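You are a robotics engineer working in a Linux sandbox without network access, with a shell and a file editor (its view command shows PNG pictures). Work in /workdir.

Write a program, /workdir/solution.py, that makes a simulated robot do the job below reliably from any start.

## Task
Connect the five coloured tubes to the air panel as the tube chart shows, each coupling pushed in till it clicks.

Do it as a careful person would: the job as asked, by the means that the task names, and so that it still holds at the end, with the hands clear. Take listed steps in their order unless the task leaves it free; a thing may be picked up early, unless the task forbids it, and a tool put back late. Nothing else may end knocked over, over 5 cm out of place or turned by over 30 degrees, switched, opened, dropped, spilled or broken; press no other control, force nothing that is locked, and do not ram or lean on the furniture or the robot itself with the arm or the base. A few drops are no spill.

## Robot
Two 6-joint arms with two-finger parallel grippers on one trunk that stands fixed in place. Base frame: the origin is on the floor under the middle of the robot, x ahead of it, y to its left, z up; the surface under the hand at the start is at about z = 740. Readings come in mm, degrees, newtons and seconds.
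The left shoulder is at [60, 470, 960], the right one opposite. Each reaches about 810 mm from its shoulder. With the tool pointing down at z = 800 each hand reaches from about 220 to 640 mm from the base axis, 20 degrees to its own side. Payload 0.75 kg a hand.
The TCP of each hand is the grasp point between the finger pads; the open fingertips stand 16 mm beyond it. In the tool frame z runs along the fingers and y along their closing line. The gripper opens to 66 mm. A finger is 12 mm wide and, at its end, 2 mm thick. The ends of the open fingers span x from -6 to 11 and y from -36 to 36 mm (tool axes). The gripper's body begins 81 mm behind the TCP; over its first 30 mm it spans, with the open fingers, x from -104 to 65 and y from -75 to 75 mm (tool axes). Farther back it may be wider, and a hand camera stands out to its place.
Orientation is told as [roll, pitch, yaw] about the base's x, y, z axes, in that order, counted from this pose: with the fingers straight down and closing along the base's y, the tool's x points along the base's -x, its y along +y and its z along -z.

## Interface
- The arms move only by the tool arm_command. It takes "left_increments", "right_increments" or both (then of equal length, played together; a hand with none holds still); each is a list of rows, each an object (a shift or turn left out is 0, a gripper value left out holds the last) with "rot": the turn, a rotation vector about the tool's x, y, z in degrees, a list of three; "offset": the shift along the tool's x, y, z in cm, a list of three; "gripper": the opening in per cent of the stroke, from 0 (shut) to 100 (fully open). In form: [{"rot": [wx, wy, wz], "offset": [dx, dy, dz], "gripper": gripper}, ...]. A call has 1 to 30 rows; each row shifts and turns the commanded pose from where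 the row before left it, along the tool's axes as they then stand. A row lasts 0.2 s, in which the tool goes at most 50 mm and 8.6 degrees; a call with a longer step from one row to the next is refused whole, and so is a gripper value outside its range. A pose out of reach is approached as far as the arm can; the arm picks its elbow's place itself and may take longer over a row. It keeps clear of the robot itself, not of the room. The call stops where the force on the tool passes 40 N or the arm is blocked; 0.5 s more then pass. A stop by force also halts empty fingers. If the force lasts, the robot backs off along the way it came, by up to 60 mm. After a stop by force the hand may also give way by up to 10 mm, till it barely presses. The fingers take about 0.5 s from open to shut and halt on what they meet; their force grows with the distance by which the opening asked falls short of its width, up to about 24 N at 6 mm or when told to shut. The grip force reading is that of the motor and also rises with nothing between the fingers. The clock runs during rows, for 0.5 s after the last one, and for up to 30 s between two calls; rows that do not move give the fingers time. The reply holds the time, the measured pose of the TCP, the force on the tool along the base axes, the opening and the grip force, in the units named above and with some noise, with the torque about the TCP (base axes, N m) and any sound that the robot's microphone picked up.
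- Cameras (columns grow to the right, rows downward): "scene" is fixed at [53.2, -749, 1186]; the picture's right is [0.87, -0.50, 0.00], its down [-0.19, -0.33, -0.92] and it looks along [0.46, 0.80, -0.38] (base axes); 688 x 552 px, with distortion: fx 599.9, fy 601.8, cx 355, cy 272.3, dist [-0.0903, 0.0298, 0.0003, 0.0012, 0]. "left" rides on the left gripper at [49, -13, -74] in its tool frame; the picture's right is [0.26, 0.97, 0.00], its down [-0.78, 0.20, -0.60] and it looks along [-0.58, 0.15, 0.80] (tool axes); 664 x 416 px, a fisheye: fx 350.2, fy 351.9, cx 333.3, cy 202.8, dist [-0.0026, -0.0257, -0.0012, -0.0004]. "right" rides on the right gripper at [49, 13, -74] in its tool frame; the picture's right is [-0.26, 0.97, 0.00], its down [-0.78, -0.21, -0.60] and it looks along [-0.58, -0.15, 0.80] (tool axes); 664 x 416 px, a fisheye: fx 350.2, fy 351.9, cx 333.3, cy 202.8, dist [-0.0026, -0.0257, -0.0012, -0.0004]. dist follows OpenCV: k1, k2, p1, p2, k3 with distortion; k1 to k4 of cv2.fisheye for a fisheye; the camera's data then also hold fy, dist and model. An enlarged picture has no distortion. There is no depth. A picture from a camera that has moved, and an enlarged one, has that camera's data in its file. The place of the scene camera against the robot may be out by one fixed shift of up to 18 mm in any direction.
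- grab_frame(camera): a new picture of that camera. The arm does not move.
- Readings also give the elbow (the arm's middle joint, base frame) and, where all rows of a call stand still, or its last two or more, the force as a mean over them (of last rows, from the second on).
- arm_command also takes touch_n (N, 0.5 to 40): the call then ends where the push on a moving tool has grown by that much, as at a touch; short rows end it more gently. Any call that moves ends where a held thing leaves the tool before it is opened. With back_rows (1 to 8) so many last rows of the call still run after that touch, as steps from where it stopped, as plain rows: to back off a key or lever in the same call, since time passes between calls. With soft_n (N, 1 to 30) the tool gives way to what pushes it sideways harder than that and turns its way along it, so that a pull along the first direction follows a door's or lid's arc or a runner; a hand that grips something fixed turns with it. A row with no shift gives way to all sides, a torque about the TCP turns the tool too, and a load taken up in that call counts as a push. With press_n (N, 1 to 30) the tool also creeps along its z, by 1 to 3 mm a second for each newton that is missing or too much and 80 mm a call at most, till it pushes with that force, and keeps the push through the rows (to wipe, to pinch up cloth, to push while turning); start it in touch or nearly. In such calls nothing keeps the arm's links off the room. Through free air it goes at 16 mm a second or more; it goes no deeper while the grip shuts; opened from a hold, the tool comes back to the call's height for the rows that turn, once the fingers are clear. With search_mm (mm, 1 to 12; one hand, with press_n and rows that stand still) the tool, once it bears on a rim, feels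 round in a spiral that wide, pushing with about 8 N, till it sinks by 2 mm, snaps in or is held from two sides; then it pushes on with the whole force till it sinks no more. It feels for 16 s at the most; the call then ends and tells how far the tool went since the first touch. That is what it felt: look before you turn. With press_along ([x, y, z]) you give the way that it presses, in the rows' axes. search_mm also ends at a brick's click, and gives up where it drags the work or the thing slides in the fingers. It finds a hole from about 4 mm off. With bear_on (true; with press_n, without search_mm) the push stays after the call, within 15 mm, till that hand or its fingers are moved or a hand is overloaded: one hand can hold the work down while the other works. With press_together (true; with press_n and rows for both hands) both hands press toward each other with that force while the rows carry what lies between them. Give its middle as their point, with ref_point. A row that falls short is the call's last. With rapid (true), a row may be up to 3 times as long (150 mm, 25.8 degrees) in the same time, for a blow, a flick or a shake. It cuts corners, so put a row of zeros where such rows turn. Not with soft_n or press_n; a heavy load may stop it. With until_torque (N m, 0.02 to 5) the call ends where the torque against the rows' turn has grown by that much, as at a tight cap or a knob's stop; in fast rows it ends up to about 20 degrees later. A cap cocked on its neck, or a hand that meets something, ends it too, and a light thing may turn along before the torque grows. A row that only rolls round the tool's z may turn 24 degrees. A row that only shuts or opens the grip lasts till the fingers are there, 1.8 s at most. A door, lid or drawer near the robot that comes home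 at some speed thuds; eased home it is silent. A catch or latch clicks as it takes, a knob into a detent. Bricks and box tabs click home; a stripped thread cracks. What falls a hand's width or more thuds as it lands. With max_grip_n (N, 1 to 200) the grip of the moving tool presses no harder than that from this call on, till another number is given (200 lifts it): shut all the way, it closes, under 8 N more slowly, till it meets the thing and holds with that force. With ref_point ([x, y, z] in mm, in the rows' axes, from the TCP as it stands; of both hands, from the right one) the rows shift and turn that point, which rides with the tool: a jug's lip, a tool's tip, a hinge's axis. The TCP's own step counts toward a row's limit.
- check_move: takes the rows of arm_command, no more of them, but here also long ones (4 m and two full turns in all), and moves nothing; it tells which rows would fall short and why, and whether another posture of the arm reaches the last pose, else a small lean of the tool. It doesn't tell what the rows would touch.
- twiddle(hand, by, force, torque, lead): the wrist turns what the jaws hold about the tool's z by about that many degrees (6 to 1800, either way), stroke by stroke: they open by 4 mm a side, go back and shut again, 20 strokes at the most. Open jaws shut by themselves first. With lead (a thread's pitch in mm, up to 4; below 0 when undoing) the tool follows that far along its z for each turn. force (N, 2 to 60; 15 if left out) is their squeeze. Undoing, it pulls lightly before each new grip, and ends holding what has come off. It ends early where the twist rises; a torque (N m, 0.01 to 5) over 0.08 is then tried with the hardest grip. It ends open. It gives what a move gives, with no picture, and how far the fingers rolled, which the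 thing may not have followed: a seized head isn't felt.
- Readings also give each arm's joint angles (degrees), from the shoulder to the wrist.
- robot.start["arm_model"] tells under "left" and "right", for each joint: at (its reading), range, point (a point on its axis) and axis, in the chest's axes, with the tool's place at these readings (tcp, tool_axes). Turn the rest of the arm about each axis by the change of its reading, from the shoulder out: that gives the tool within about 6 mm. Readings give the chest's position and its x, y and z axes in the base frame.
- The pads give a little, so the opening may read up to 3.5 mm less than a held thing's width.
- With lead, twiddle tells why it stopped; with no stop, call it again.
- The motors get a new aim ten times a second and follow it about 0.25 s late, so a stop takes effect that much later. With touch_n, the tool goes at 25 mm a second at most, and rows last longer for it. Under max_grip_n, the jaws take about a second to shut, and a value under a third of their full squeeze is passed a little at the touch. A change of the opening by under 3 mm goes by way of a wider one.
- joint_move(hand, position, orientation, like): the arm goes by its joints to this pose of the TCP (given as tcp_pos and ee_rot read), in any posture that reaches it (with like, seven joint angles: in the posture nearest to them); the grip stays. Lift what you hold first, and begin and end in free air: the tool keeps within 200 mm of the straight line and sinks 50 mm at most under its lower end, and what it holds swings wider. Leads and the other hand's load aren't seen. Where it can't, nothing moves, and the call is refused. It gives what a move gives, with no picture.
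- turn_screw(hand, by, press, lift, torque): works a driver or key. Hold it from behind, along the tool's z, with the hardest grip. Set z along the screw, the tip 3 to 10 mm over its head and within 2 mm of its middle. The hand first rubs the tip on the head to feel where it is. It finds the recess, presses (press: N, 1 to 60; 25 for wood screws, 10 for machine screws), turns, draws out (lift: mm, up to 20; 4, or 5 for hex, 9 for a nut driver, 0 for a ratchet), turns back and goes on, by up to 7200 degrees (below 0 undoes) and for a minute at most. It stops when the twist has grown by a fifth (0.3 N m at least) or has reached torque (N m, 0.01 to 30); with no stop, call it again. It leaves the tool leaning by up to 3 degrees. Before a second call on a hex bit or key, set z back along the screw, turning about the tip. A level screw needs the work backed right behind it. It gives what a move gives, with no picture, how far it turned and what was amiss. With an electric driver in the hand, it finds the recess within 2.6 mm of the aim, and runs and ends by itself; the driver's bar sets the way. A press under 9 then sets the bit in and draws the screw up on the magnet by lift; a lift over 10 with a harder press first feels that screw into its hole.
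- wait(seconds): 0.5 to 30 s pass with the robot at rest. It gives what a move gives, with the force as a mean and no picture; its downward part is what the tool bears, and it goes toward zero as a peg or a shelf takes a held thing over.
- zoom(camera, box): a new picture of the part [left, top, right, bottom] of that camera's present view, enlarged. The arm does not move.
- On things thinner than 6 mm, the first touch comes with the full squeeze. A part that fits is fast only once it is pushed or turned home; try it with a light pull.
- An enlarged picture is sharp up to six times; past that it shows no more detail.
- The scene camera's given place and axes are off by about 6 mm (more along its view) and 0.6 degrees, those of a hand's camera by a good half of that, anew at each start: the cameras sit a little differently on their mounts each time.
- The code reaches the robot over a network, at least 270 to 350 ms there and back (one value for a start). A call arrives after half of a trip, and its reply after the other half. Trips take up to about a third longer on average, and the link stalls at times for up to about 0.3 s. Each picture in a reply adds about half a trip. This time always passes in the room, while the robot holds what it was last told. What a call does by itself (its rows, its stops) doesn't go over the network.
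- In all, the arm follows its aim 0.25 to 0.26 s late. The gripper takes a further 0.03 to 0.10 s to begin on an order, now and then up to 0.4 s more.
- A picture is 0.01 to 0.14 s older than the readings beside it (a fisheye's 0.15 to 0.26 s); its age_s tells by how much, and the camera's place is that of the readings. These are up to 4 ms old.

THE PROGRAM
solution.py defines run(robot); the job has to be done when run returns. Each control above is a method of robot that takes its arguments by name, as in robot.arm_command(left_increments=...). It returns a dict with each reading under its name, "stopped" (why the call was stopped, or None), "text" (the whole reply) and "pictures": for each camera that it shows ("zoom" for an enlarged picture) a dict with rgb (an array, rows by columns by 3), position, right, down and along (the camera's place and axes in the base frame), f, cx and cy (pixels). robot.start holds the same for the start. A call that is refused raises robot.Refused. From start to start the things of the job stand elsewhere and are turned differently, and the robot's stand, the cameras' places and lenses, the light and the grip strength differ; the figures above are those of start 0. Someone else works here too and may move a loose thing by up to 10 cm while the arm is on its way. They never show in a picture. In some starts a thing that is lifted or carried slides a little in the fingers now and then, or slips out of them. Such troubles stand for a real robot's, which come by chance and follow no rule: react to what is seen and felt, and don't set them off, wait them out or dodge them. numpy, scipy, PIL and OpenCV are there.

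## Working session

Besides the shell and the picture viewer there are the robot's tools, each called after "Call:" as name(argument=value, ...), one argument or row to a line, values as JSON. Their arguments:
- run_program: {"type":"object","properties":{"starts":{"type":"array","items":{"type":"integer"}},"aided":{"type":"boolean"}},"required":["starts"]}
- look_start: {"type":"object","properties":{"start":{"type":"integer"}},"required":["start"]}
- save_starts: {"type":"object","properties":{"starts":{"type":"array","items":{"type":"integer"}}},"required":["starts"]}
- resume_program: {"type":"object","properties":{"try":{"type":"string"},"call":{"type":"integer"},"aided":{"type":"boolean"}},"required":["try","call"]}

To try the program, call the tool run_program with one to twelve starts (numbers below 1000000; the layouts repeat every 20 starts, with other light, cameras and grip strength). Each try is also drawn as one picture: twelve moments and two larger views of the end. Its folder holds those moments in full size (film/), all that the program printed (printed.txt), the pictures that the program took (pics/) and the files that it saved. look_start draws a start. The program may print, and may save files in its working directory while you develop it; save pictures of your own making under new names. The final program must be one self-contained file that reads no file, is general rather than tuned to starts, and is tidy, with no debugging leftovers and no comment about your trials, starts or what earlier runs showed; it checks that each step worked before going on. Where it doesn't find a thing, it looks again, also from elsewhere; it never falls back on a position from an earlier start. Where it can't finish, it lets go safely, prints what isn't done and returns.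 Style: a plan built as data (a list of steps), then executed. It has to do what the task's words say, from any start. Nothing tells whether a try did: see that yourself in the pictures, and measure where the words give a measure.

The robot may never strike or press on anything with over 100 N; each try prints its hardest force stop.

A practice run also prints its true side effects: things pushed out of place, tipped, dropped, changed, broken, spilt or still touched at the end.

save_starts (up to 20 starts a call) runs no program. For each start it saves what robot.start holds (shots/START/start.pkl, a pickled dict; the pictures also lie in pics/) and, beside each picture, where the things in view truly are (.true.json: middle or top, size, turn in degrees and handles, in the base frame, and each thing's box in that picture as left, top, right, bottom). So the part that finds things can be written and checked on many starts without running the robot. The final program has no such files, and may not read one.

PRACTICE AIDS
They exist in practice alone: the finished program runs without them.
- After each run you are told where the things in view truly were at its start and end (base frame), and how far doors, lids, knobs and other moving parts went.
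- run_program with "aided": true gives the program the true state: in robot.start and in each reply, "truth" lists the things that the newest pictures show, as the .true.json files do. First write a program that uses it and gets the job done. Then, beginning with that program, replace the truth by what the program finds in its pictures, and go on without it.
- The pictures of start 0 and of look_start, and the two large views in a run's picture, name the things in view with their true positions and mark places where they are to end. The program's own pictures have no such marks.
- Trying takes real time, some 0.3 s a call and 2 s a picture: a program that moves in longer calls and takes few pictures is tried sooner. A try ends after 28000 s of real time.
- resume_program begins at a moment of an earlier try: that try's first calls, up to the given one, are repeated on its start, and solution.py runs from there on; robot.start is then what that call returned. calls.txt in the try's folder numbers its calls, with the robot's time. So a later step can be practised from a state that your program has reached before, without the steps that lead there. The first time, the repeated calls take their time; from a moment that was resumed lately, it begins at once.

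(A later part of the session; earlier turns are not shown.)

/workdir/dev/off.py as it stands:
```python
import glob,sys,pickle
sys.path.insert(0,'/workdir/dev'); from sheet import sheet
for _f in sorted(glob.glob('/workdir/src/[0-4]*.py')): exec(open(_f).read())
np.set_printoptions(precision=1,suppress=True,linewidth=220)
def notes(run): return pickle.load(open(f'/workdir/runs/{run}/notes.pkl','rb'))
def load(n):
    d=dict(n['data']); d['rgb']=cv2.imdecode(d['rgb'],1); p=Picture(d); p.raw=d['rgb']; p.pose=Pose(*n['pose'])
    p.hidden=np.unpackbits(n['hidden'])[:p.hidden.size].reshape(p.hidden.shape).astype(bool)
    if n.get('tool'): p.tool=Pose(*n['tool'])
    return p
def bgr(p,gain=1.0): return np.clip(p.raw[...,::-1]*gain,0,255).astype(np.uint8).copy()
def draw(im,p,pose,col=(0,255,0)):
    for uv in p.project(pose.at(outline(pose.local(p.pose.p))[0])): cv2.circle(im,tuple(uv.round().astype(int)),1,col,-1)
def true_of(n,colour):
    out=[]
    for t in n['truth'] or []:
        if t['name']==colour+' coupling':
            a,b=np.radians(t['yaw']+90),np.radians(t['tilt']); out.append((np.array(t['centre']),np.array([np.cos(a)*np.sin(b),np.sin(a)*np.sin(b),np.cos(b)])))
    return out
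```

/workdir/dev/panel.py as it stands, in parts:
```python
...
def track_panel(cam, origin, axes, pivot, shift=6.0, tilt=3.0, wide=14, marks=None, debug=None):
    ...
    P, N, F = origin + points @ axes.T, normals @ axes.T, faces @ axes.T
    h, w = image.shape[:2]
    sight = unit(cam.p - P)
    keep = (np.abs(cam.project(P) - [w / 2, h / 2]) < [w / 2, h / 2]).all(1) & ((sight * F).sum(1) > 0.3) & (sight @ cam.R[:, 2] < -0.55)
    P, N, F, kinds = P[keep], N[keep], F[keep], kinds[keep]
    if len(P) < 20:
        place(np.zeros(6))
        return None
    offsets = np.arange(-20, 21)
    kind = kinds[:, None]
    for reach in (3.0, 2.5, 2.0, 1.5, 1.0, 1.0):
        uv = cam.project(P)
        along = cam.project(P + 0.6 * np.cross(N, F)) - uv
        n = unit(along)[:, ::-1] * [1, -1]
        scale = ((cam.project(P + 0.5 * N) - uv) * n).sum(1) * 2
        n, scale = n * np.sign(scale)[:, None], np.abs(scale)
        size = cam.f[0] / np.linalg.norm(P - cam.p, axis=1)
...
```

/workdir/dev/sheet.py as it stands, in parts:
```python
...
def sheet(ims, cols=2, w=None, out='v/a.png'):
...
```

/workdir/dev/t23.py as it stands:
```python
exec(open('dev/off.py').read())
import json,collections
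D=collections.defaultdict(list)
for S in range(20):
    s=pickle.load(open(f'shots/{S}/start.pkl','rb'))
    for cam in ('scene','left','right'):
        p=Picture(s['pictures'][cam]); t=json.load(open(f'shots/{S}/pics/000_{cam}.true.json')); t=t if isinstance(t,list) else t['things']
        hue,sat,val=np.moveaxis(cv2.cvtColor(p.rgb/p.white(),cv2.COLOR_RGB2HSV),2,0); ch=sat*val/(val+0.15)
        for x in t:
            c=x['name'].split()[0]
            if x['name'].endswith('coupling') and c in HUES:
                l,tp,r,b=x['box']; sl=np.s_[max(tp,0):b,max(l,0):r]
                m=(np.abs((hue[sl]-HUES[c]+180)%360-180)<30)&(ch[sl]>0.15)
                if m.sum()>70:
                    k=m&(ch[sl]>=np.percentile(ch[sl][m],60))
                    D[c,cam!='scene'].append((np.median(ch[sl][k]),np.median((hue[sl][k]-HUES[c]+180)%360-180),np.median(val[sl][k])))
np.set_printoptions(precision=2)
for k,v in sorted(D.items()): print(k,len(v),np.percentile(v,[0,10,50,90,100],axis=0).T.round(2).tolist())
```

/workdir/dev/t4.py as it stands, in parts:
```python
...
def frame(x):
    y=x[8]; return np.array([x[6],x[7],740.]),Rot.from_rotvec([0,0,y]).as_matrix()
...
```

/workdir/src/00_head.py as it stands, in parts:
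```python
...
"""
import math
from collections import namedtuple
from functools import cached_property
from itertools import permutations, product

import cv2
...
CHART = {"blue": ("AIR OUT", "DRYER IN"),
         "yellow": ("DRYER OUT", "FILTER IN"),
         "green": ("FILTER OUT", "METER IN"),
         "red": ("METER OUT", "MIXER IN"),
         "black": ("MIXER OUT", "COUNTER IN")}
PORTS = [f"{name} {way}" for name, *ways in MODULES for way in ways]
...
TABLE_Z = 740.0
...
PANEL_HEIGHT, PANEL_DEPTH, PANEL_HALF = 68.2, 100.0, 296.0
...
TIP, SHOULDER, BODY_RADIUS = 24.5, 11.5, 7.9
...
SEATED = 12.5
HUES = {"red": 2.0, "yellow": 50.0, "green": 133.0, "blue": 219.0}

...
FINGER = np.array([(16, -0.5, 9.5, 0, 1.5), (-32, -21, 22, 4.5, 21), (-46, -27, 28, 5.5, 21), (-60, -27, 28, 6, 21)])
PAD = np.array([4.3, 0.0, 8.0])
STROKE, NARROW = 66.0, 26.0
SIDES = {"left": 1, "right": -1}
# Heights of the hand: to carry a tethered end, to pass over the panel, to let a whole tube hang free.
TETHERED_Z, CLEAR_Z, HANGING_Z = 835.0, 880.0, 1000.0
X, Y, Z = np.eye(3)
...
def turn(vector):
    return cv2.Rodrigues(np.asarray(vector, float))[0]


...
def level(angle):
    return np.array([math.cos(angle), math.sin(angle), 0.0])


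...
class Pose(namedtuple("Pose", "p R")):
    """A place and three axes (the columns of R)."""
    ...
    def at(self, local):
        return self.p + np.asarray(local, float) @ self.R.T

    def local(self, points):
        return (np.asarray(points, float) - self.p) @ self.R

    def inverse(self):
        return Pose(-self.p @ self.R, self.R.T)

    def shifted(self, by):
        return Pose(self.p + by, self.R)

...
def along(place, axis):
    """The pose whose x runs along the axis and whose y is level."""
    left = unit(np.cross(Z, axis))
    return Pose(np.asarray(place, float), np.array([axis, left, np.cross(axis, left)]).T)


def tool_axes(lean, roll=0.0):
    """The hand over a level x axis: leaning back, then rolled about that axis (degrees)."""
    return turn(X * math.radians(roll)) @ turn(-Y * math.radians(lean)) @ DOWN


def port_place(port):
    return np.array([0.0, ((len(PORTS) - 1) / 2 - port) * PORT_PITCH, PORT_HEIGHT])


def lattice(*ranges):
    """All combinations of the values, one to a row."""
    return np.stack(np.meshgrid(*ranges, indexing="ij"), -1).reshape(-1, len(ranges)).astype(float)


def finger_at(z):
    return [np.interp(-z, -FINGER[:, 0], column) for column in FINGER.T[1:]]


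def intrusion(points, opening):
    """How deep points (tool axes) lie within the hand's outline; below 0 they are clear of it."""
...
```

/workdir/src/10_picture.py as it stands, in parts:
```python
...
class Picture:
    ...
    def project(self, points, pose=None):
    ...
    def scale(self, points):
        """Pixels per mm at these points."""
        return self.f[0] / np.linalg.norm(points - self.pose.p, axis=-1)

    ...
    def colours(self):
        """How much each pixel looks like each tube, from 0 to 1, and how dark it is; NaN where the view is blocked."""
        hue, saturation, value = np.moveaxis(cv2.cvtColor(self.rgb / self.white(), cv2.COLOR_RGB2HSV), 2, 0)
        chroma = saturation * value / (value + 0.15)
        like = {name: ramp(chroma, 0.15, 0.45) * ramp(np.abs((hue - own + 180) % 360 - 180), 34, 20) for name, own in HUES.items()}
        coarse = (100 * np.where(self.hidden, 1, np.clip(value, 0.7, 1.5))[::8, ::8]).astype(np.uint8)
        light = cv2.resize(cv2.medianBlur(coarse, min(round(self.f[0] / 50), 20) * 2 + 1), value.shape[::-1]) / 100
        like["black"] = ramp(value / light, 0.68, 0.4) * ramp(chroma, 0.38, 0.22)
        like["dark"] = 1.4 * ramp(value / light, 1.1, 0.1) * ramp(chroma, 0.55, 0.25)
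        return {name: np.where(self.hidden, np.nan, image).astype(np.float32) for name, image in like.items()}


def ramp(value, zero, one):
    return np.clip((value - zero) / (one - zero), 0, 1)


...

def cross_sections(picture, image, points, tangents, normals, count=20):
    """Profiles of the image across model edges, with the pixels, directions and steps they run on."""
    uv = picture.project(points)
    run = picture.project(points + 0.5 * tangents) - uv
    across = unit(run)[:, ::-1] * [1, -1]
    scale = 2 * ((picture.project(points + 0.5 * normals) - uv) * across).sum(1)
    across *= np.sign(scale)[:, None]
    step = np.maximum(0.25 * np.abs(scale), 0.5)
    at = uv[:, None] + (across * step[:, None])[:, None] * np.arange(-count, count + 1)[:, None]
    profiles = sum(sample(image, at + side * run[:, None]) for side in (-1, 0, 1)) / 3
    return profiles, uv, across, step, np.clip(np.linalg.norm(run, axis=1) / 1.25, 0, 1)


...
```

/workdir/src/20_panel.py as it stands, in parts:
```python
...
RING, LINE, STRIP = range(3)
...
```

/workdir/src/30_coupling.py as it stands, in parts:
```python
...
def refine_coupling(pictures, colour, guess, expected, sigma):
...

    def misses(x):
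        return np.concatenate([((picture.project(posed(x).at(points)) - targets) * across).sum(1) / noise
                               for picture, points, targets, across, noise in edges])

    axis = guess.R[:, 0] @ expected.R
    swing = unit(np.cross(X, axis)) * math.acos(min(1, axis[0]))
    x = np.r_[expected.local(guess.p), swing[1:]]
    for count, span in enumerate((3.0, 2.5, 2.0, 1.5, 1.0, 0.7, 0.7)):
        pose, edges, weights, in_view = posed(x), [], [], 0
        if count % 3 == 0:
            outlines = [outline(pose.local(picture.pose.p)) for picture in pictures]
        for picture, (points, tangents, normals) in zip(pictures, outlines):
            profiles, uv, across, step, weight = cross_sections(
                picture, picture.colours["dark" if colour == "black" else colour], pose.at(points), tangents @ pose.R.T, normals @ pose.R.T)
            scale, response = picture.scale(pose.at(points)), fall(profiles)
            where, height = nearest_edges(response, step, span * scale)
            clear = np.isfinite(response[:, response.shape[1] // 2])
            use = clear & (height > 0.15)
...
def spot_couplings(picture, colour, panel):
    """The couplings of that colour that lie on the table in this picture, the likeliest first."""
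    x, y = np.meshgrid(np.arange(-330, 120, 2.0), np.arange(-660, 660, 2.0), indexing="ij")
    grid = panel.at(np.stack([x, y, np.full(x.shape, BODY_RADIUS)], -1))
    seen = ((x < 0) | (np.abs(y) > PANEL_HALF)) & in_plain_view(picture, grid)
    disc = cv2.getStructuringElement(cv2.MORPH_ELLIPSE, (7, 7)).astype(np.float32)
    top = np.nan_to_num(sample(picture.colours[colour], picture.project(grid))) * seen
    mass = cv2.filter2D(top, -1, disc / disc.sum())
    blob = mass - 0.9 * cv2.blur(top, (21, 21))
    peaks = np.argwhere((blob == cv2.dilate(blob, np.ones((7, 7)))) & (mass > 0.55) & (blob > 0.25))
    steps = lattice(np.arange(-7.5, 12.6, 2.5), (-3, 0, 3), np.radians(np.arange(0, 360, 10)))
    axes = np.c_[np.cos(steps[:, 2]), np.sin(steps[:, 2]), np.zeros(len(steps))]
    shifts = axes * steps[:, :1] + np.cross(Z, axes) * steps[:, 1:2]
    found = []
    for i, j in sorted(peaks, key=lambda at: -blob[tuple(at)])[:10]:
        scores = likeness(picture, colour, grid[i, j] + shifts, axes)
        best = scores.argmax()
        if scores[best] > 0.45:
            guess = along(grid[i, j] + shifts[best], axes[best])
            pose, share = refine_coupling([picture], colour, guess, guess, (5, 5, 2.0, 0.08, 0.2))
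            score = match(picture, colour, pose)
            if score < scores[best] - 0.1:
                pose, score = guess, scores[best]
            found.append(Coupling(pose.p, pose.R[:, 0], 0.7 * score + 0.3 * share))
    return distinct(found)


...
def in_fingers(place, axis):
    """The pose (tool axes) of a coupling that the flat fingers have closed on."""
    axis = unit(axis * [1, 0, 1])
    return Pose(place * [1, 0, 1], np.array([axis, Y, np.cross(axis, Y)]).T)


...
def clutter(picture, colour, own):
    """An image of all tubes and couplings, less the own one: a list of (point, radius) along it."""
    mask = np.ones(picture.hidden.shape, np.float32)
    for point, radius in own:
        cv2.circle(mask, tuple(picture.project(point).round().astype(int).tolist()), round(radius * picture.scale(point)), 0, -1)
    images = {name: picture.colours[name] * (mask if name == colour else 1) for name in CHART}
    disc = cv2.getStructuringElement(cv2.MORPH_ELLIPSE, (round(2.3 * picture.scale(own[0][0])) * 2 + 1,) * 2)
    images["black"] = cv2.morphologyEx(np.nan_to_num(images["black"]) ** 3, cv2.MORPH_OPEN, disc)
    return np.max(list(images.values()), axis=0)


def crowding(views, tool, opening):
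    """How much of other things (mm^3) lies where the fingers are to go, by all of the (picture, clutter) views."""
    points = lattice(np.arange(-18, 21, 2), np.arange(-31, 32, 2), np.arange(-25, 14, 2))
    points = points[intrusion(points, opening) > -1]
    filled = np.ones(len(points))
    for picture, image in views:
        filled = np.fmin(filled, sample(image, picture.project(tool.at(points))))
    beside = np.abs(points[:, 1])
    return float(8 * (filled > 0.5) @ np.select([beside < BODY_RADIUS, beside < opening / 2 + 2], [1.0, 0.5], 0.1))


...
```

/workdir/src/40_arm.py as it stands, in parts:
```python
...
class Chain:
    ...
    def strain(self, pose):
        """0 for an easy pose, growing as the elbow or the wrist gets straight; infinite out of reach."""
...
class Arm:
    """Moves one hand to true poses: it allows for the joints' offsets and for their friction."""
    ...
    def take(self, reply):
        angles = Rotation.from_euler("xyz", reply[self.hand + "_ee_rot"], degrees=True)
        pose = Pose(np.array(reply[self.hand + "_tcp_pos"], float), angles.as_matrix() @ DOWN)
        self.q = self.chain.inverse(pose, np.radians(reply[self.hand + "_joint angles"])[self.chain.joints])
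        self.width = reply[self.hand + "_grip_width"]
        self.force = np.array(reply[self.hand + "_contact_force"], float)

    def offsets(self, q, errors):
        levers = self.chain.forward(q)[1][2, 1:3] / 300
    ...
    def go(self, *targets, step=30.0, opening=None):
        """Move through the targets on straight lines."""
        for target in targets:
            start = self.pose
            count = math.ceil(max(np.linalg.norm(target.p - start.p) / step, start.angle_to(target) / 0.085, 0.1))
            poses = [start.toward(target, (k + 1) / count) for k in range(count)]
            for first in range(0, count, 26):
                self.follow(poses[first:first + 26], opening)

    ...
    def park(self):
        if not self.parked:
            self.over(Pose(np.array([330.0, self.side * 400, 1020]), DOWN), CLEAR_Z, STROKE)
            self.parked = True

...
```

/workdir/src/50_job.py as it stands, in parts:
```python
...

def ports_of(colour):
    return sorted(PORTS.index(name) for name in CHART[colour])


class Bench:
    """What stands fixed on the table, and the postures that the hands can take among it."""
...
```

```bash
cd /workdir; sed -i "s/and c in HUES:/and c in HUES and 'box' in x:/" dev/t23.py; python3 dev/t23.py
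```

```text
('blue', False) 38 [[0.51, 0.55, 0.61, 0.63, 0.64], [-1.04, -0.69, 0.42, 1.31, 1.55], [0.67, 0.87, 0.97, 1.15, 1.22]]
('blue', True) 77 [[0.38, 0.54, 0.6, 0.63, 0.64], [-1.58, -1.0, -0.27, 0.51, 3.49], [0.72, 0.89, 1.03, 1.16, 1.19]]
('green', False) 38 [[0.39, 0.41, 0.44, 0.48, 0.49], [-4.73, -2.81, 0.06, 1.98, 3.09], [0.53, 0.64, 0.79, 0.94, 0.98]]
('green', True) 59 [[0.37, 0.39, 0.42, 0.45, 0.47], [-4.06, -2.79, -1.68, -0.69, -0.16], [0.58, 0.71, 0.79, 0.89, 0.91]]
('red', False) 39 [[0.48, 0.51, 0.57, 0.61, 0.65], [-2.67, -2.1, -0.47, 0.57, 1.07], [0.67, 0.71, 0.94, 1.14, 1.23]]
('red', True) 58 [[0.49, 0.52, 0.58, 0.6, 0.63], [-1.68, -0.89, -0.15, 0.42, 0.87], [0.85, 0.95, 1.02, 1.13, 1.18]]
('yellow', False) 40 [[0.51, 0.57, 0.64, 0.69, 0.72], [-3.03, -2.51, -1.35, -0.03, 6.9], [0.91, 0.98, 1.14, 1.34, 1.44]]
('yellow', True) 71 [[0.46, 0.59, 0.65, 0.7, 0.72], [-3.3, -2.88, -1.48, 1.05, 3.07], [0.96, 1.15, 1.27, 1.35, 1.36]]
```

```bash
cd /workdir; cp -r src dev/src_013; python3 - <<'E'
import re
p='src/00_head.py'; s=open(p).read()
s=s.replace('HUES = {"red": 2.0, "yellow": 50.0, "green": 133.0, "blue": 219.0}','''# A tube springs into a U of this width. The hue and chroma of the coloured ones:
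U_WIDTH = 80.0
TINTS = {"red": (2.0, 0.58), "yellow": (49.0, 0.62), "green": (132.0, 0.42), "blue": (219.0, 0.6)}''')
s=s.replace('''# Heights of the hand: to carry a tethered end, to pass over the panel, to let a whole tube hang free.
TETHERED_Z, CLEAR_Z, HANGING_Z = 835.0, 880.0, 1000.0''','''# Heights of the hand: to carry a tethered end, to pass over the panel, and with a whole tube
# hanging from it, where its free end stands on the table and where it clears everything.
TETHERED_Z, CLEAR_Z, STANDING_Z, HANGING_Z = 815.0, 880.0, 975.0, 1070.0''')
s=s.replace('''import math
from collections import namedtuple
from functools import cached_property
from itertools import permutations, product
''','''import heapq
import math
from collections import Counter, namedtuple
from functools import cache, cached_property
from itertools import count, product
''')
s=s.replace('''def port_place(port):''','''def ports_of(colour):
    return sorted(PORTS.index(name) for name in CHART[colour])


def port_place(port):''')
open(p,'w').write(s)
p='src/10_picture.py'; s=open(p).read()
s=s.replace('''like = {name: ramp(chroma, 0.15, 0.45) * ramp(np.abs((hue - own + 180) % 360 - 180), 34, 20) for name, own in HUES.items()}''','''like = {name: ramp(chroma / full, 0.25, 0.75) * ramp(np.abs((hue - own + 180) % 360 - 180), 34, 20)
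                for name, (own, full) in TINTS.items()}''')
s=s.replace("normals, count=20):","normals):").replace("np.arange(-count, count + 1)","np.arange(-20, 21)")
open(p,'w').write(s)
p='src/30_coupling.py'; s=open(p).read()
s=s.replace("for count, span in enumerate(","for stage, span in enumerate(").replace("if count % 3 == 0","if stage % 3 == 0").replace("np.arange(-660, 660, 2.0)","np.arange(-620, 620, 2.0)")
open(p,'w').write(s)
p='src/40_arm.py'; s=open(p).read()
s=s.replace("count = math.ceil(max(np.linalg.norm(target.p","parts = math.ceil(max(np.linalg.norm(target.p").replace("(k + 1) / count) for k in range(count)]","(k + 1) / parts) for k in range(parts)]").replace("range(0, count, 26)","range(0, parts, 26)").replace("self.side * 400, 1020","self.side * 440, 1020")
s=s.replace('''        self.force = np.array(reply[self.hand + "_contact_force"], float)
''','''        self.force = np.array(reply[self.hand + "_contact_force"], float)
        self.squeeze = reply[self.hand + "_grasp_force"]  # DEV
''')
open(p,'w').write(s)
E
grep -n "count" src/[0-4]*.py; python3 --version
cat > dev/t20.py <<'E'
exec(open('dev/off.py').read())
N=notes('013_start0'); D={n['n']:n for n in N}
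ims=[]
for a,b,colour in ((325,327,'green'),(374,376,'red'),(420,422,'red')):
    P=[load(D[a]),load(D[b])]; frame=Pose(*D[b]['frame'])
    own = [(frame.at(X * s), 10 if abs(s + 1) < 14 else 6) for s in np.arange(-46, 12, 2.0)]
    views=[(p,clutter(p,colour,own)) for p in P]
    R=frame.R@tool_axes(24); tool=Pose(frame.at(X*-3.5)-R@PAD,R)
    print(crowding(views,tool,NARROW))
    for p,c in views:
        im=bgr(p,1.2); im[np.nan_to_num(c)>0.5]=(255,0,255)
        for z in (16,0,-16,-32):
            f,bk,_,o=finger_at(z)
            cv2.polylines(im,[p.project(tool.at([[f,-13-o,z],[f,13+o,z],[bk,13+o,z],[bk,-13-o,z]])).round().astype(np.int32)],True,(0,255,255),1)
        ims.append(im)
sheet(ims[::2]+ims[1::2],3,450)
E
python3 dev/t20.py
```

```text
src/00_head.py:11:from itertools import count, product
src/10_picture.py:97:    """Each row's highest peak: its place, counted from the row's middle, and its height."""
src/20_panel.py:12:        for radius, sign, count in ((RING_OUTER, 1, 28), (RING_INNER, -1, 12)):
src/20_panel.py:13:            for angle in np.linspace(0, 2 * np.pi, count, endpoint=False):
Python 3.13.15
0.0
717.6
0.0
```

View /workdir/v/a.png

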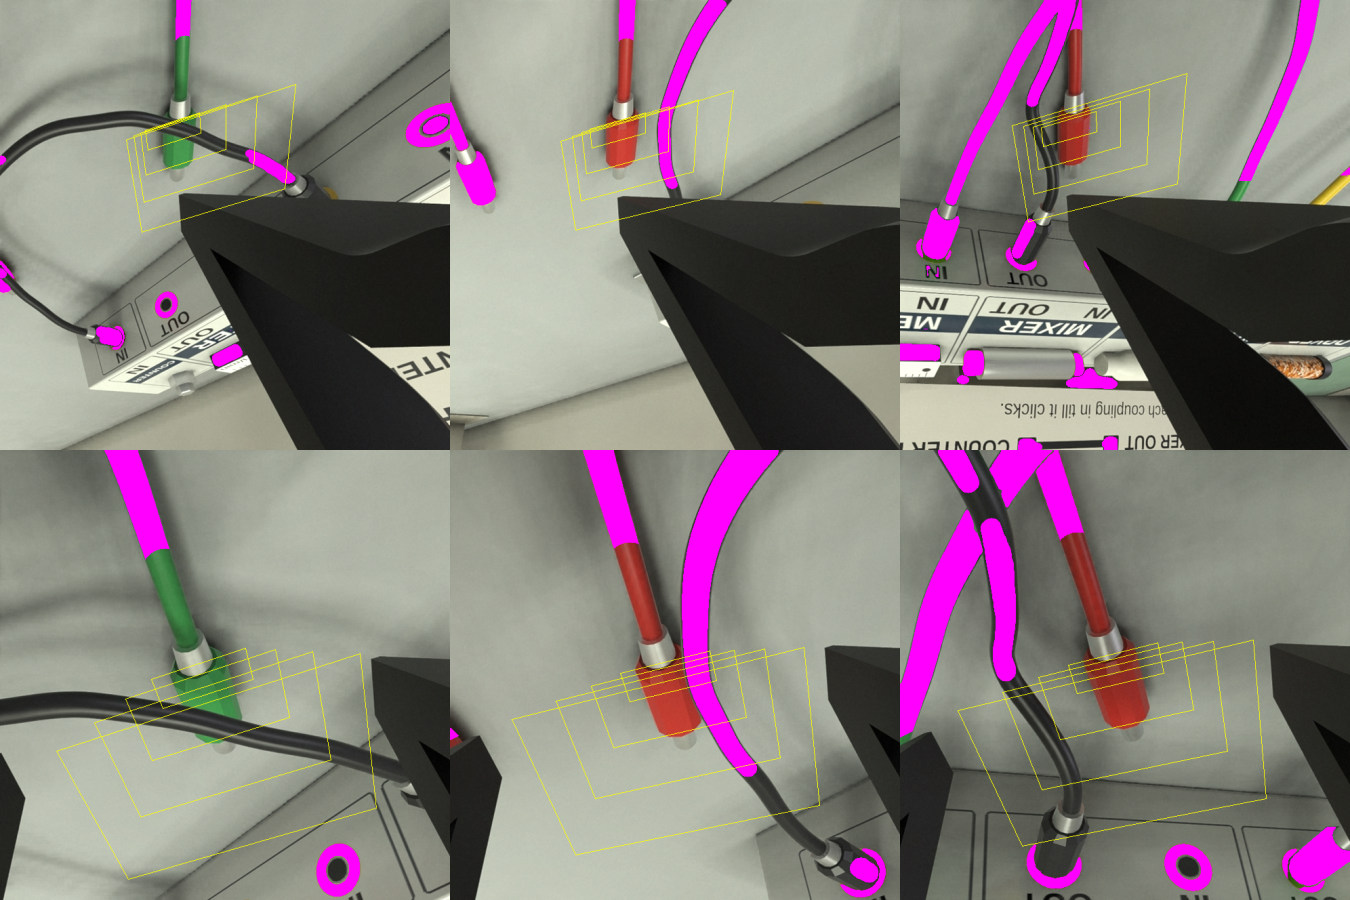

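```bash
cd /workdir; python3 - <<'E'
p='src/30_coupling.py'; s=open(p).read()
s=s.replace('''    disc = cv2.getStructuringElement(cv2.MORPH_ELLIPSE, (round(2.3 * picture.scale(own[0][0])) * 2 + 1,) * 2)
    images["black"] = cv2.morphologyEx(np.nan_to_num(images["black"]) ** 3, cv2.MORPH_OPEN, disc)
''','''    black = np.nan_to_num(images["black"]) ** 2
    for operation, radius in ((cv2.MORPH_CLOSE, 1.2), (cv2.MORPH_OPEN, 1.7)):
        disc = cv2.getStructuringElement(cv2.MORPH_ELLIPSE, (round(radius * picture.scale(own[0][0])) * 2 + 1,) * 2)
        images["black"] = black = cv2.morphologyEx(black, operation, disc)
''')
s=s.replace("np.arange(-31, 32, 2), np.arange(-25, 14, 2))","np.arange(-31, 32, 2), np.arange(-35, 14, 2))").replace("points = lattice(np.arange(-18, 21, 2)","points = lattice(np.arange(-22, 23, 2)")
open(p,'w').write(s)
E
cat > dev/t20.py <<'E'
exec(open('dev/off.py').read())
N=notes(sys.argv[1]); ims=[]
for k,n in enumerate(N):
    if n['tag']!='examine': continue
    colour=n['colour']; P=[load(N[k-1]),load(n)]; frame=Pose(*n['frame'])
    own = [(frame.at(X * s), 10 if abs(s + 1) < 14 else 6) for s in np.arange(-46, 12, 2.0)]
    views=[(p,clutter(p,colour,own)) for p in P]
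    R=frame.R@tool_axes(24); tool=Pose(frame.at(X*-3.5)-R@PAD,R)
    cr=crowding(views,tool,NARROW)
    for p,c in views:
        im=bgr(p,1.2); im[np.nan_to_num(c)>0.5]=(255,0,255); cv2.putText(im,f"{n['n']} {colour} {cr:.0f}",(5,50),0,1.6,(0,255,255),3)
        ims.append(im)
sheet(ims,6,240)
E
python3 dev/t20.py 013_start0
```

```text
(no output)
```

View /workdir/v/a.png

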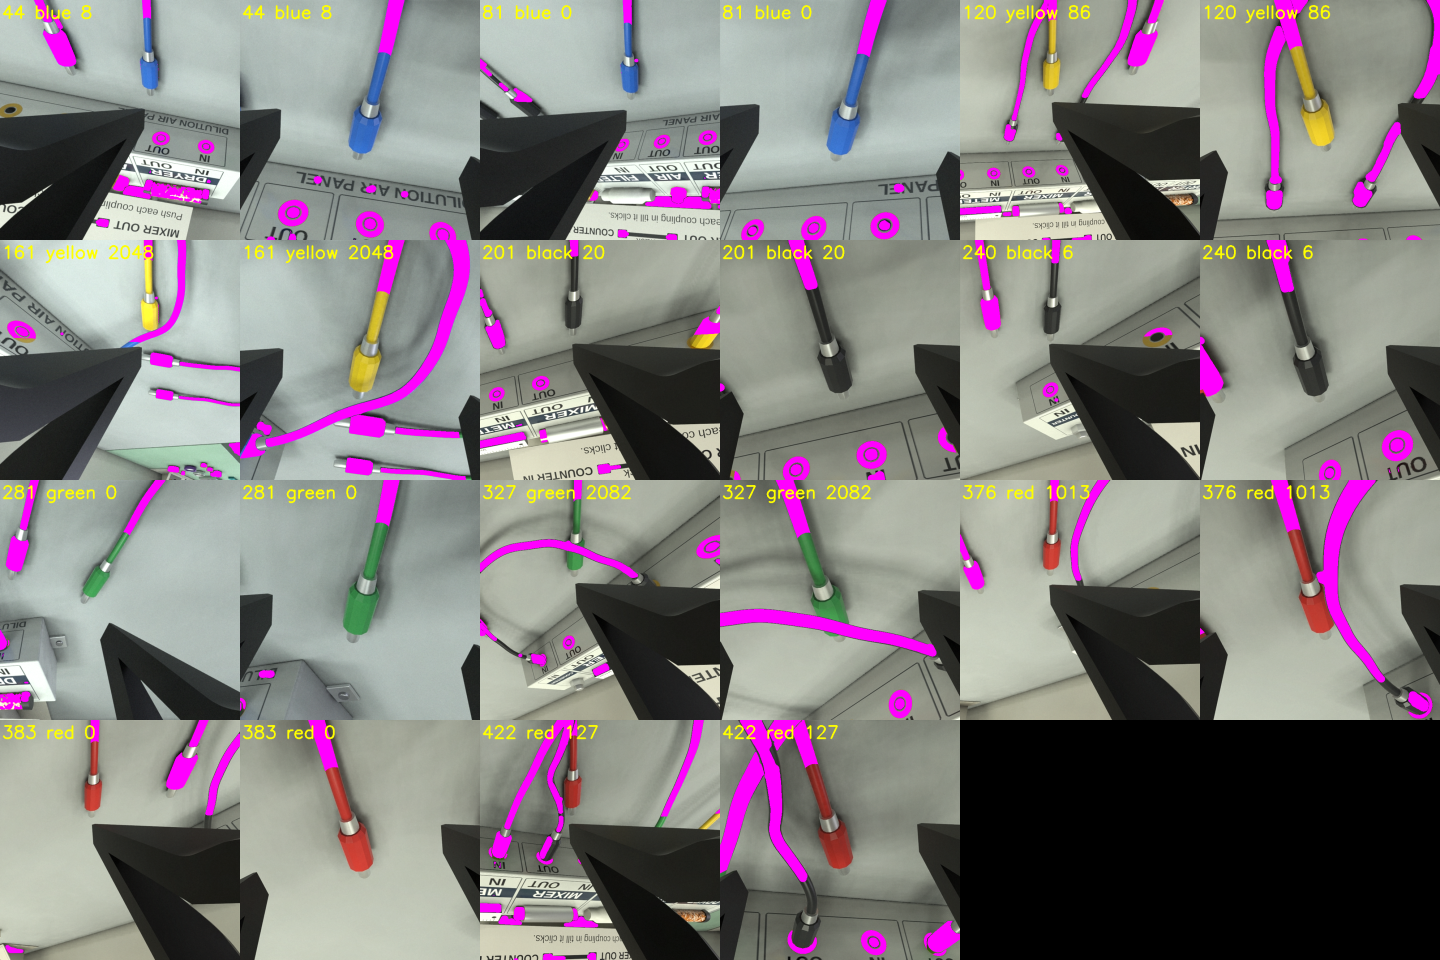

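```bash
cd /workdir; cat > src/45_plan.py <<'E'

# ---------------------------------------------------------------- postures and the plan

class Bench:
    """What stands fixed on the table, and the postures that the hands can take among it."""

    LEANS, LOOSE_LEANS, ROLLS = range(12, 37, 4), range(-16, 37, 6), range(-30, 31, 3)
    GRIP_AT = -3.5

    def __init__(self, arms, panel):
        self.arms, self.panel, self.seated = arms, panel, frozenset()
        self.inward, self.left = panel.R.T[:2]
        self.room = {1: 2 * PANEL_HALF, -1: 2 * PANEL_HALF}
        across = np.linspace(-PANEL_HALF, PANEL_HALF, 60)
        self.casing = np.vstack([lattice([0], across, np.linspace(8, PANEL_HEIGHT, 6)),
                                 lattice([25], across, [PANEL_HEIGHT]), lattice([50, 75, PANEL_DEPTH], across, [92]),
                                 lattice(np.arange(10, PANEL_DEPTH, 10), across[[0, -1]], np.linspace(8, PANEL_HEIGHT, 6))])

    def at_port(self, port):
        """The pose of a coupling that is seated in the port."""
        return self.panel @ Pose(port_place(port) + X * (SEATED - TIP), np.eye(3))

    def cost(self, arm, tool, opening, seated):
        """How awkward that pose of the hand is; infinite if it is out of reach or would collide."""
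        cost = arm.chain.strain(tool)
        if cost == np.inf or tool.R[2, 2] > -0.7 or self.inward @ tool.R[:, 0] > 0.3:
            return np.inf
        hand = self.panel.inverse() @ tool
        hard, soft = intrusion(hand.local(self.casing), opening).max(), -np.inf
        for port in seated:
            depths = intrusion(hand.local(port_place(port) - np.arange(4, 80, 8)[:, None] * X), opening)
            hard, soft = max(hard, depths[:4].max() + BODY_RADIUS - 2), max(soft, depths[4:].max() + 3)
        return np.inf if hard > 0 else cost + 2 * ramp(hard, -4, 0) + 3 * ramp(soft, 0, 16)

    def grasp(self, arm, frame, lean, seated, at=GRIP_AT):
        """The best pose in which to close on the frame's x axis, with that lean: (cost, pose)."""
        choices = []
        tips = lattice(FINGER[0, 1:3], (-NARROW / 2, NARROW / 2), FINGER[:1, 0])
        for roll in (0, -5, 5, -10, 10):
            R = frame.R @ tool_axes(lean, roll)
            tool = Pose(frame.at(X * at) - R @ PAD, R)
            sunk = max(0, TABLE_Z + 0.7 - tool.at(tips)[:, 2].min())
            tool = tool.shifted(R[:, 2] * sunk / min(R[2, 2], -0.1))
            choices.append((self.cost(arm, tool, NARROW, seated) + (roll / 7) ** 2, tool))
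            if choices[0][0] < 0.5:
                break
        return cheapest(choices)

    def loose_grasps(self, arm, frame, seated):
        """Grasps that only serve to move a thing, from either side: (cost, pose)."""
        sides = (frame, frame @ Pose(np.zeros(3), turn(Z * math.pi)))
        grasps = [(self.grasp(arm, side, lean, seated), lean) for side in sides for lean in self.LOOSE_LEANS]
        return [(cost + ((lean - 20) / 20) ** 2, tool) for (cost, tool), lean in grasps]

    def hold(self, arm, frame, held, seated):
        """The best roll about the coupling's axis for holding it at the frame: (cost, the frame so rolled)."""
        choices = []
        for roll in self.ROLLS:
            rolled = frame @ Pose(np.zeros(3), turn(X * math.radians(roll)))
            tool = rolled @ held.inverse()
            cost = self.cost(arm, tool, 2 * BODY_RADIUS, seated) + arm.chain.strain(tool.shifted(-40 * frame.R[:, 0]))
            choices.append((cost + (roll / 22) ** 2, rolled))
        return cheapest(choices)

    def nominal(self, lean):
        """How a coupling is meant to sit in the fingers."""
        axis = X @ tool_axes(lean)
        return in_fingers(PAD + 2 * Z - self.GRIP_AT * axis, axis)

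    def plugging(self, arm, port, seated):
        """The cost of each lean with which that arm can plug into the port."""
        return self.plugging_beside(arm, port, seated & {port - 1, port + 1})

    @cache
    def plugging_beside(self, arm, port, neighbours):
        costs = {lean: self.hold(arm, self.at_port(port), self.nominal(lean), neighbours)[0] for lean in self.LEANS}
        return {lean: cost + ((lean - 24) / 12) ** 2 for lean, cost in costs.items() if cost < np.inf}


# One move of a coupling: to a port, or else to a spot (y) on the table. spread: how far to the
# left of it the tube's other end is to come down; 0 if that is plugged in.
Step = namedtuple("Step", "colour arm end port spot spread")


class Lie:
    """How a tube lies: its loose couplings from left to right (panel frame), and how doubtful each is."""

    def __init__(self, ends, doubts=(0, 0)):
        self.ends, self.doubts = ends, doubts
        a, d = ends[0], ends[-1]
        b, c = (end.at(X * (0.32 * np.linalg.norm(a.p - d.p) - 240)) for end in (a, d))
        t = np.linspace(0, 1, 60)[:, None]
        self.points = (1 - t) ** 3 * a.p + 3 * t * (1 - t) * ((1 - t) * b + t * c) + t ** 3 * d.p
        self.span = (self.points[:, 1].min(), self.points[:, 1].max())


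class Planner:
    """Finds the cheapest list of steps; one pick costs 1.

    A connected tube arches over the table, and a hand that reaches under it may tear it out.
    So loose tubes are laid aside first where need be, and free ends land clear of the arches."""

    SPOT_X, SPOTS = -95.0, np.arange(-520.0, 521, 20)
    SPREADS = (U_WIDTH, 125.0, 165.0)
    # The stretch that a tube sweeps as it is laid down, from its middle: on the hand's side and the other.
    SWEEP = (65.0, 105.0)

    def __init__(self, bench):
        self.bench = bench
        self.laid = [Lie([along([self.SPOT_X, y + side * U_WIDTH / 2, BODY_RADIUS], X) for side in (1, -1)]) for y in self.SPOTS]

    @cache
    def landing(self, port, spread):
        """How the free end comes to lie when the other is plugged into the port."""
        extra = abs(spread) - U_WIDTH
        place = [-60 - 0.55 * extra, port_place(port)[1] + spread, BODY_RADIUS]
        return Lie([along(place, level(math.copysign(math.radians(0.55 * extra), spread)))])

    @cache
    def grasping(self, arm, lie, side):
        return {lean: self.bench.grasp(arm, self.bench.panel @ lie.ends[side], lean, ())[0] for lean in Bench.LEANS}

    @cache
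    def moving(self, arm, lie, side):
        return cheapest(self.bench.loose_grasps(arm, self.bench.panel @ lie.ends[side], ()))[0] / 6

    @cache
    def plugging(self, lie, side, port, seated):
        """The cost of the better arm's postures from that end to the port, and that arm."""
        return cheapest(((cost + self.grasping(arm, lie, side)[lean]) / 6, arm) for arm in self.bench.arms
                        for lean, cost in self.bench.plugging(arm, port, seated).items())

    @staticmethod
    def arches(seated):
        return [tuple(port_place(port)[1] for port in ports[::-1]) for ports in map(ports_of, CHART) if seated.issuperset(ports)]

    @cache
    def covered(self, lie, side, seated):
        x, y, _ = lie.ends[side].p
        return max((ramp(max(low - y, y - high), 50, 25) for low, high in self.arches(seated)), default=0) * ramp(x, -200, -180)

    @cache
    def crowded(self, lie, side, other):
        return ramp(np.linalg.norm(other.points - lie.ends[side].p, axis=1).min(), 34, 14)

    def swept(self, spots, side):
        return spots - self.SWEEP[1 - side], spots + self.SWEEP[side]

    def has_room(self, spots, side):
        low, high = self.swept(spots, side)
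        return (low > 55 - self.bench.room[-1]) & (high < self.bench.room[1] - 55)

    @cache
    def overlap(self, side, span):
        low, high = self.swept(self.SPOTS, side)
        return ramp(np.maximum(span[0] - high, low - span[1]), 10, -45)

    @cache
    def laying(self, arm, side, seated):
        """The cost of each spot for that arm, but for the loose tubes."""
        reach = np.array([min(self.grasping(arm, lie, side).values()) for lie in self.laid])
        return reach / 6 + sum(5 * self.overlap(side, span) for span in self.arches(seated))

    def options(self, lies, seated):
        """The moves that are open: (cost, steps, how the tube then lies or None once it is connected)."""
        for colour, lie in lies.items():
            others, ports = [other for other in lies.values() if other is not lie], ports_of(colour)
            for side, end in enumerate(lie.ends):
                way, end = 2 * side - 1, self.bench.panel @ end
                pick = 1 + lie.doubts[side] + 3 * self.covered(lie, side, seated) + 0.2 * self.covered(lie, side - 1, seated)
                pick += 0.4 * sum(self.crowded(lie, side, other) for other in others)
                first, second = ports[side], ports[1 - side]
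                for spread in self.SPREADS if len(lie.ends) == 2 else ():
                    free = self.landing(first, way * spread)
                    (there, arm), (on, taker) = self.plugging(lie, side, first, seated), self.plugging(free, 0, second, seated | {first})
                    cost = pick + there + on + 3 * self.covered(free, 0, seated) + (spread - U_WIDTH) / 400
                    cost += 1.3 * sum(ramp(max(other.span[0] - y, y - other.span[1]), 45, 15) for other in others for y in free.ends[0].p[1:2])
                    yield cost, [Step(colour, arm, end, first, None, way * spread),
                                 Step(colour, taker, self.bench.panel @ free.ends[0], second, None, 0)], None
                taken = sum(1.2 * self.overlap(side, other.span) for other in others) + np.where(self.has_room(self.SPOTS, side), 0, np.inf)
                for arm in self.bench.arms:
                    costs = self.moving(arm, lie, side) + self.laying(arm, side, seated) + taken
                    for k in np.flatnonzero(costs < 1.5):
                        yield pick + costs[k], [Step(colour, arm, end, None, self.SPOTS[k], way * U_WIDTH)], self.laid[k]

    def plan(self, lies):
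        """The steps that connect these wholly loose tubes, or as many of them as can be."""
        ticket, seen, best = count(), {}, (0, [])
        queue = [(0.0, next(ticket), 0.0, [], lies, self.bench.seated)]
        while queue and best[0] < len(lies) and len(seen) < 20000:
            _, _, cost, steps, left, seated = heapq.heappop(queue)
            if cost > seen.get(tuple(left.items()), np.inf):
                continue
            if len(lies) - len(left) > best[0]:
                best = (len(lies) - len(left), steps)
                dbg("    plan", best[0], cost, len(seen))  # DEV
            for extra, more, lie in self.options(left, seated):
                colour = more[0].colour
                after = {**left, colour: lie} if lie else {name: other for name, other in left.items() if name != colour}
                if cost + extra < seen.get(tuple(after.items()), np.inf):
                    seen[tuple(after.items())] = cost + extra
                    promise = cost + extra - (1.2 + len(seen) / 10000) * (len(lies) - len(after))
                    taken = seated if lie else seated.union(ports_of(colour))
                    heapq.heappush(queue, (promise, next(ticket), cost + extra, steps + more, after, taken))
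        return best[1]

    def finish(self, colour, lie):
        """The step that plugs in the loose end of a tube whose other end is seated."""
        port, = set(ports_of(colour)) - self.bench.seated
        end = self.bench.panel @ lie.ends[0]
        arm = self.plugging(lie, 0, port, self.bench.seated)[1]
        return [Step(colour, arm or max(self.bench.arms, key=lambda arm: arm.side * end.p[1]), end, port, None, 0)]
E
python3 - <<'E'
p='src/00_head.py'; s=open(p).read()
s=s.replace('''def lattice(*ranges):''','''def cheapest(choices):
    """The (cost, thing) with the least cost; (inf, None) if there is none."""
    return min(choices, key=lambda choice: choice[0], default=(np.inf, None))


def lattice(*ranges):''')
open(p,'w').write(s)
p='src/20_panel.py'; s=open(p).read()
s=s.replace("sign, count in ((RING","sign, number in ((RING").replace("2 * np.pi, count, endpoint","2 * np.pi, number, endpoint")
open(p,'w').write(s)
E
cat > dev/t24.py <<'E'
exec(open('dev/off.py').read())
import time
LOG=[]
def dbg(*a): LOG.append(a)
class R: pass
L=pickle.load(open('dev/layouts.pkl','rb'))
for S in map(int,sys.argv[1:] or range(20)):
    s=pickle.load(open(f'shots/{S}/start.pkl','rb')); r=R(); r.start=s
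    arms=[Arm(r,h) for h in SIDES]; panel=Pose(*L[S]['panel']).shifted(10*X); b=Bench(arms,panel); b.room={1:590,-1:680}
    lies={}
    for c,ends in L[S]['ends'].items():
        E=[panel.inverse()@along(p,d*np.sign(d[0])) for p,d in ends]; left=np.cross(Z,sum(e.R[:,0] for e in E))
        lies[c]=Lie(sorted(E,key=lambda e:-e.at(-60*X)@left))
    t=time.time(); P=Planner(b); steps=P.plan(lies)
    print(S,f"{time.time()-t:.1f}s cost {LOG[-1][2]:.1f} n {LOG[-1][3]}:",' '.join(f"{s.colour[:3]}{s.arm.hand[0].upper()}"+(f"{s.port}" if s.port is not None else f"@{s.spot:.0f}")+(f"({s.spread:.0f})" if abs(s.spread)>80 else '') for s in steps))
E
python3 dev/t24.py
```

```text
0 2.5s cost 7.6 n 2975: bluL0 bluL2 blaR@-520 yelL1(-125) yelL3 greL4 greR7 redR5(-165) redR8 blaR6(-165) blaR9
1 3.9s cost 6.9 n 4019: blaR@-520 greL4 greR7 yelR3(125) yelL1 redR5(-165) redR8 blaR6(-165) blaR9
2 4.2s cost 10.3 n 19703: yelR@-520 blaR9 blaR6 redR8(165) redR5 bluL@340 greL@80 greR7(165) greR4 yelR3 yelL1 bluL2(125) bluL0
3 3.4s cost 12.4 n 12528: greL@400 bluL2 bluL0 yelR@-500 blaR6 blaR9 yelR@0 yelL1(-125) yelL3 redR8(165) redR5 greL4 greR7
4 2.4s cost 7.9 n 2302: bluL0 bluL2 blaR@-500 yelL1(-125) yelL3 greL4 greR7 redR5(-165) redR8 blaR6(-165) blaR9
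5 3.1s cost 9.5 n 6241: bluL0(-125) bluL2 blaR@-500 yelR1(-125) yelR3 greL4 greR7 redR5(-165) redR8 blaR6(-165) blaR9
6 3.8s cost 13.4 n 14119: greL@300 bluL2 bluL0 yelL1(-125) yelL3 redR@-240 greL4 greR7 redR5(-165) redR8 blaL6(-165) blaR9
7 4.4s cost 6.6 n 3472: bluL0 bluL2 blaR@-320 yelR1(-125) yelR3 redR5 redR8 blaR6(-165) blaR9
8 4.0s cost 9.1 n 11525: greL@320 bluL2 bluL0 yelR1(-125) yelL3 blaR@-520 greL4 greR7 redR5(-165) redR8 blaR6(-165) blaR9
9 3.7s cost 13.2 n 15991: greL@320 bluL0 bluL2 yelR@-260 blaR6 blaR9 greL@60 redR8(165) redR5 greR7(165) greR4 yelR3 yelL1
10 4.0s cost 8.7 n 17065: bluL0 bluL2 blaR@-440 yelR1(-125) yelR3 greL4 greR7 redR5(-165) redR8 blaR6(-165) blaR9
11 3.4s cost 10.8 n 10091: bluL@420 yelL1 yelL3 greL4(-125) greR7 bluL2(125) bluL0 redR5(-165) redR8 blaL6(-165) blaR9
12 4.0s cost 12.2 n 13126: bluL0 bluL2 yelR@-260 blaR9 blaR6 redR@-380 yelR@0 yelL1(-125) yelL3 redR8(165) redR5 greL4 greR7
13 4.5s cost 7.8 n 6382: yelR@-220 blaR9(125) blaR6 bluL0 bluL2 greL@60 redR8(165) redR5 greR7(165) greR4
14 3.2s cost 12.1 n 11200: greL@260 bluL0 bluL2 yelR@-500 blaR9 blaR6 yelR@0 yelL1(-125) yelL3 redR8(165) redR5 greL4 greR7
15 3.9s cost 9.7 n 11175: greL@280 bluL0 bluL2 yelR@20 yelL1(-125) yelL3 blaR@-520 greL4 greR7 redR5(-165) redR8 blaR6(-165) blaR9
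16 4.3s cost 6.6 n 5113: bluL0 bluL2 blaR9(125) blaR6 greL@60 redR8(165) redR5 greR7(165) greR4
17 3.2s cost 10.2 n 10521: greL@260 bluL0 bluL2 blaR@-440 yelR1(-125) yelR3 greL4 greR7 redR5(-165) redR8 blaR6(-165) blaR9
18 3.0s cost 9.5 n 9146: bluR@-520 yelR3 yelL1 blaR6 blaR9 redR8(165) redR5 greL@280 greR7(165) greR4 bluR2(125) bluL0
19 4.2s cost 7.8 n 5788: blaL@40 greL4 greR7 bluL2 bluL0 redR5(-165) redR8 blaR6(-165) blaR9
```

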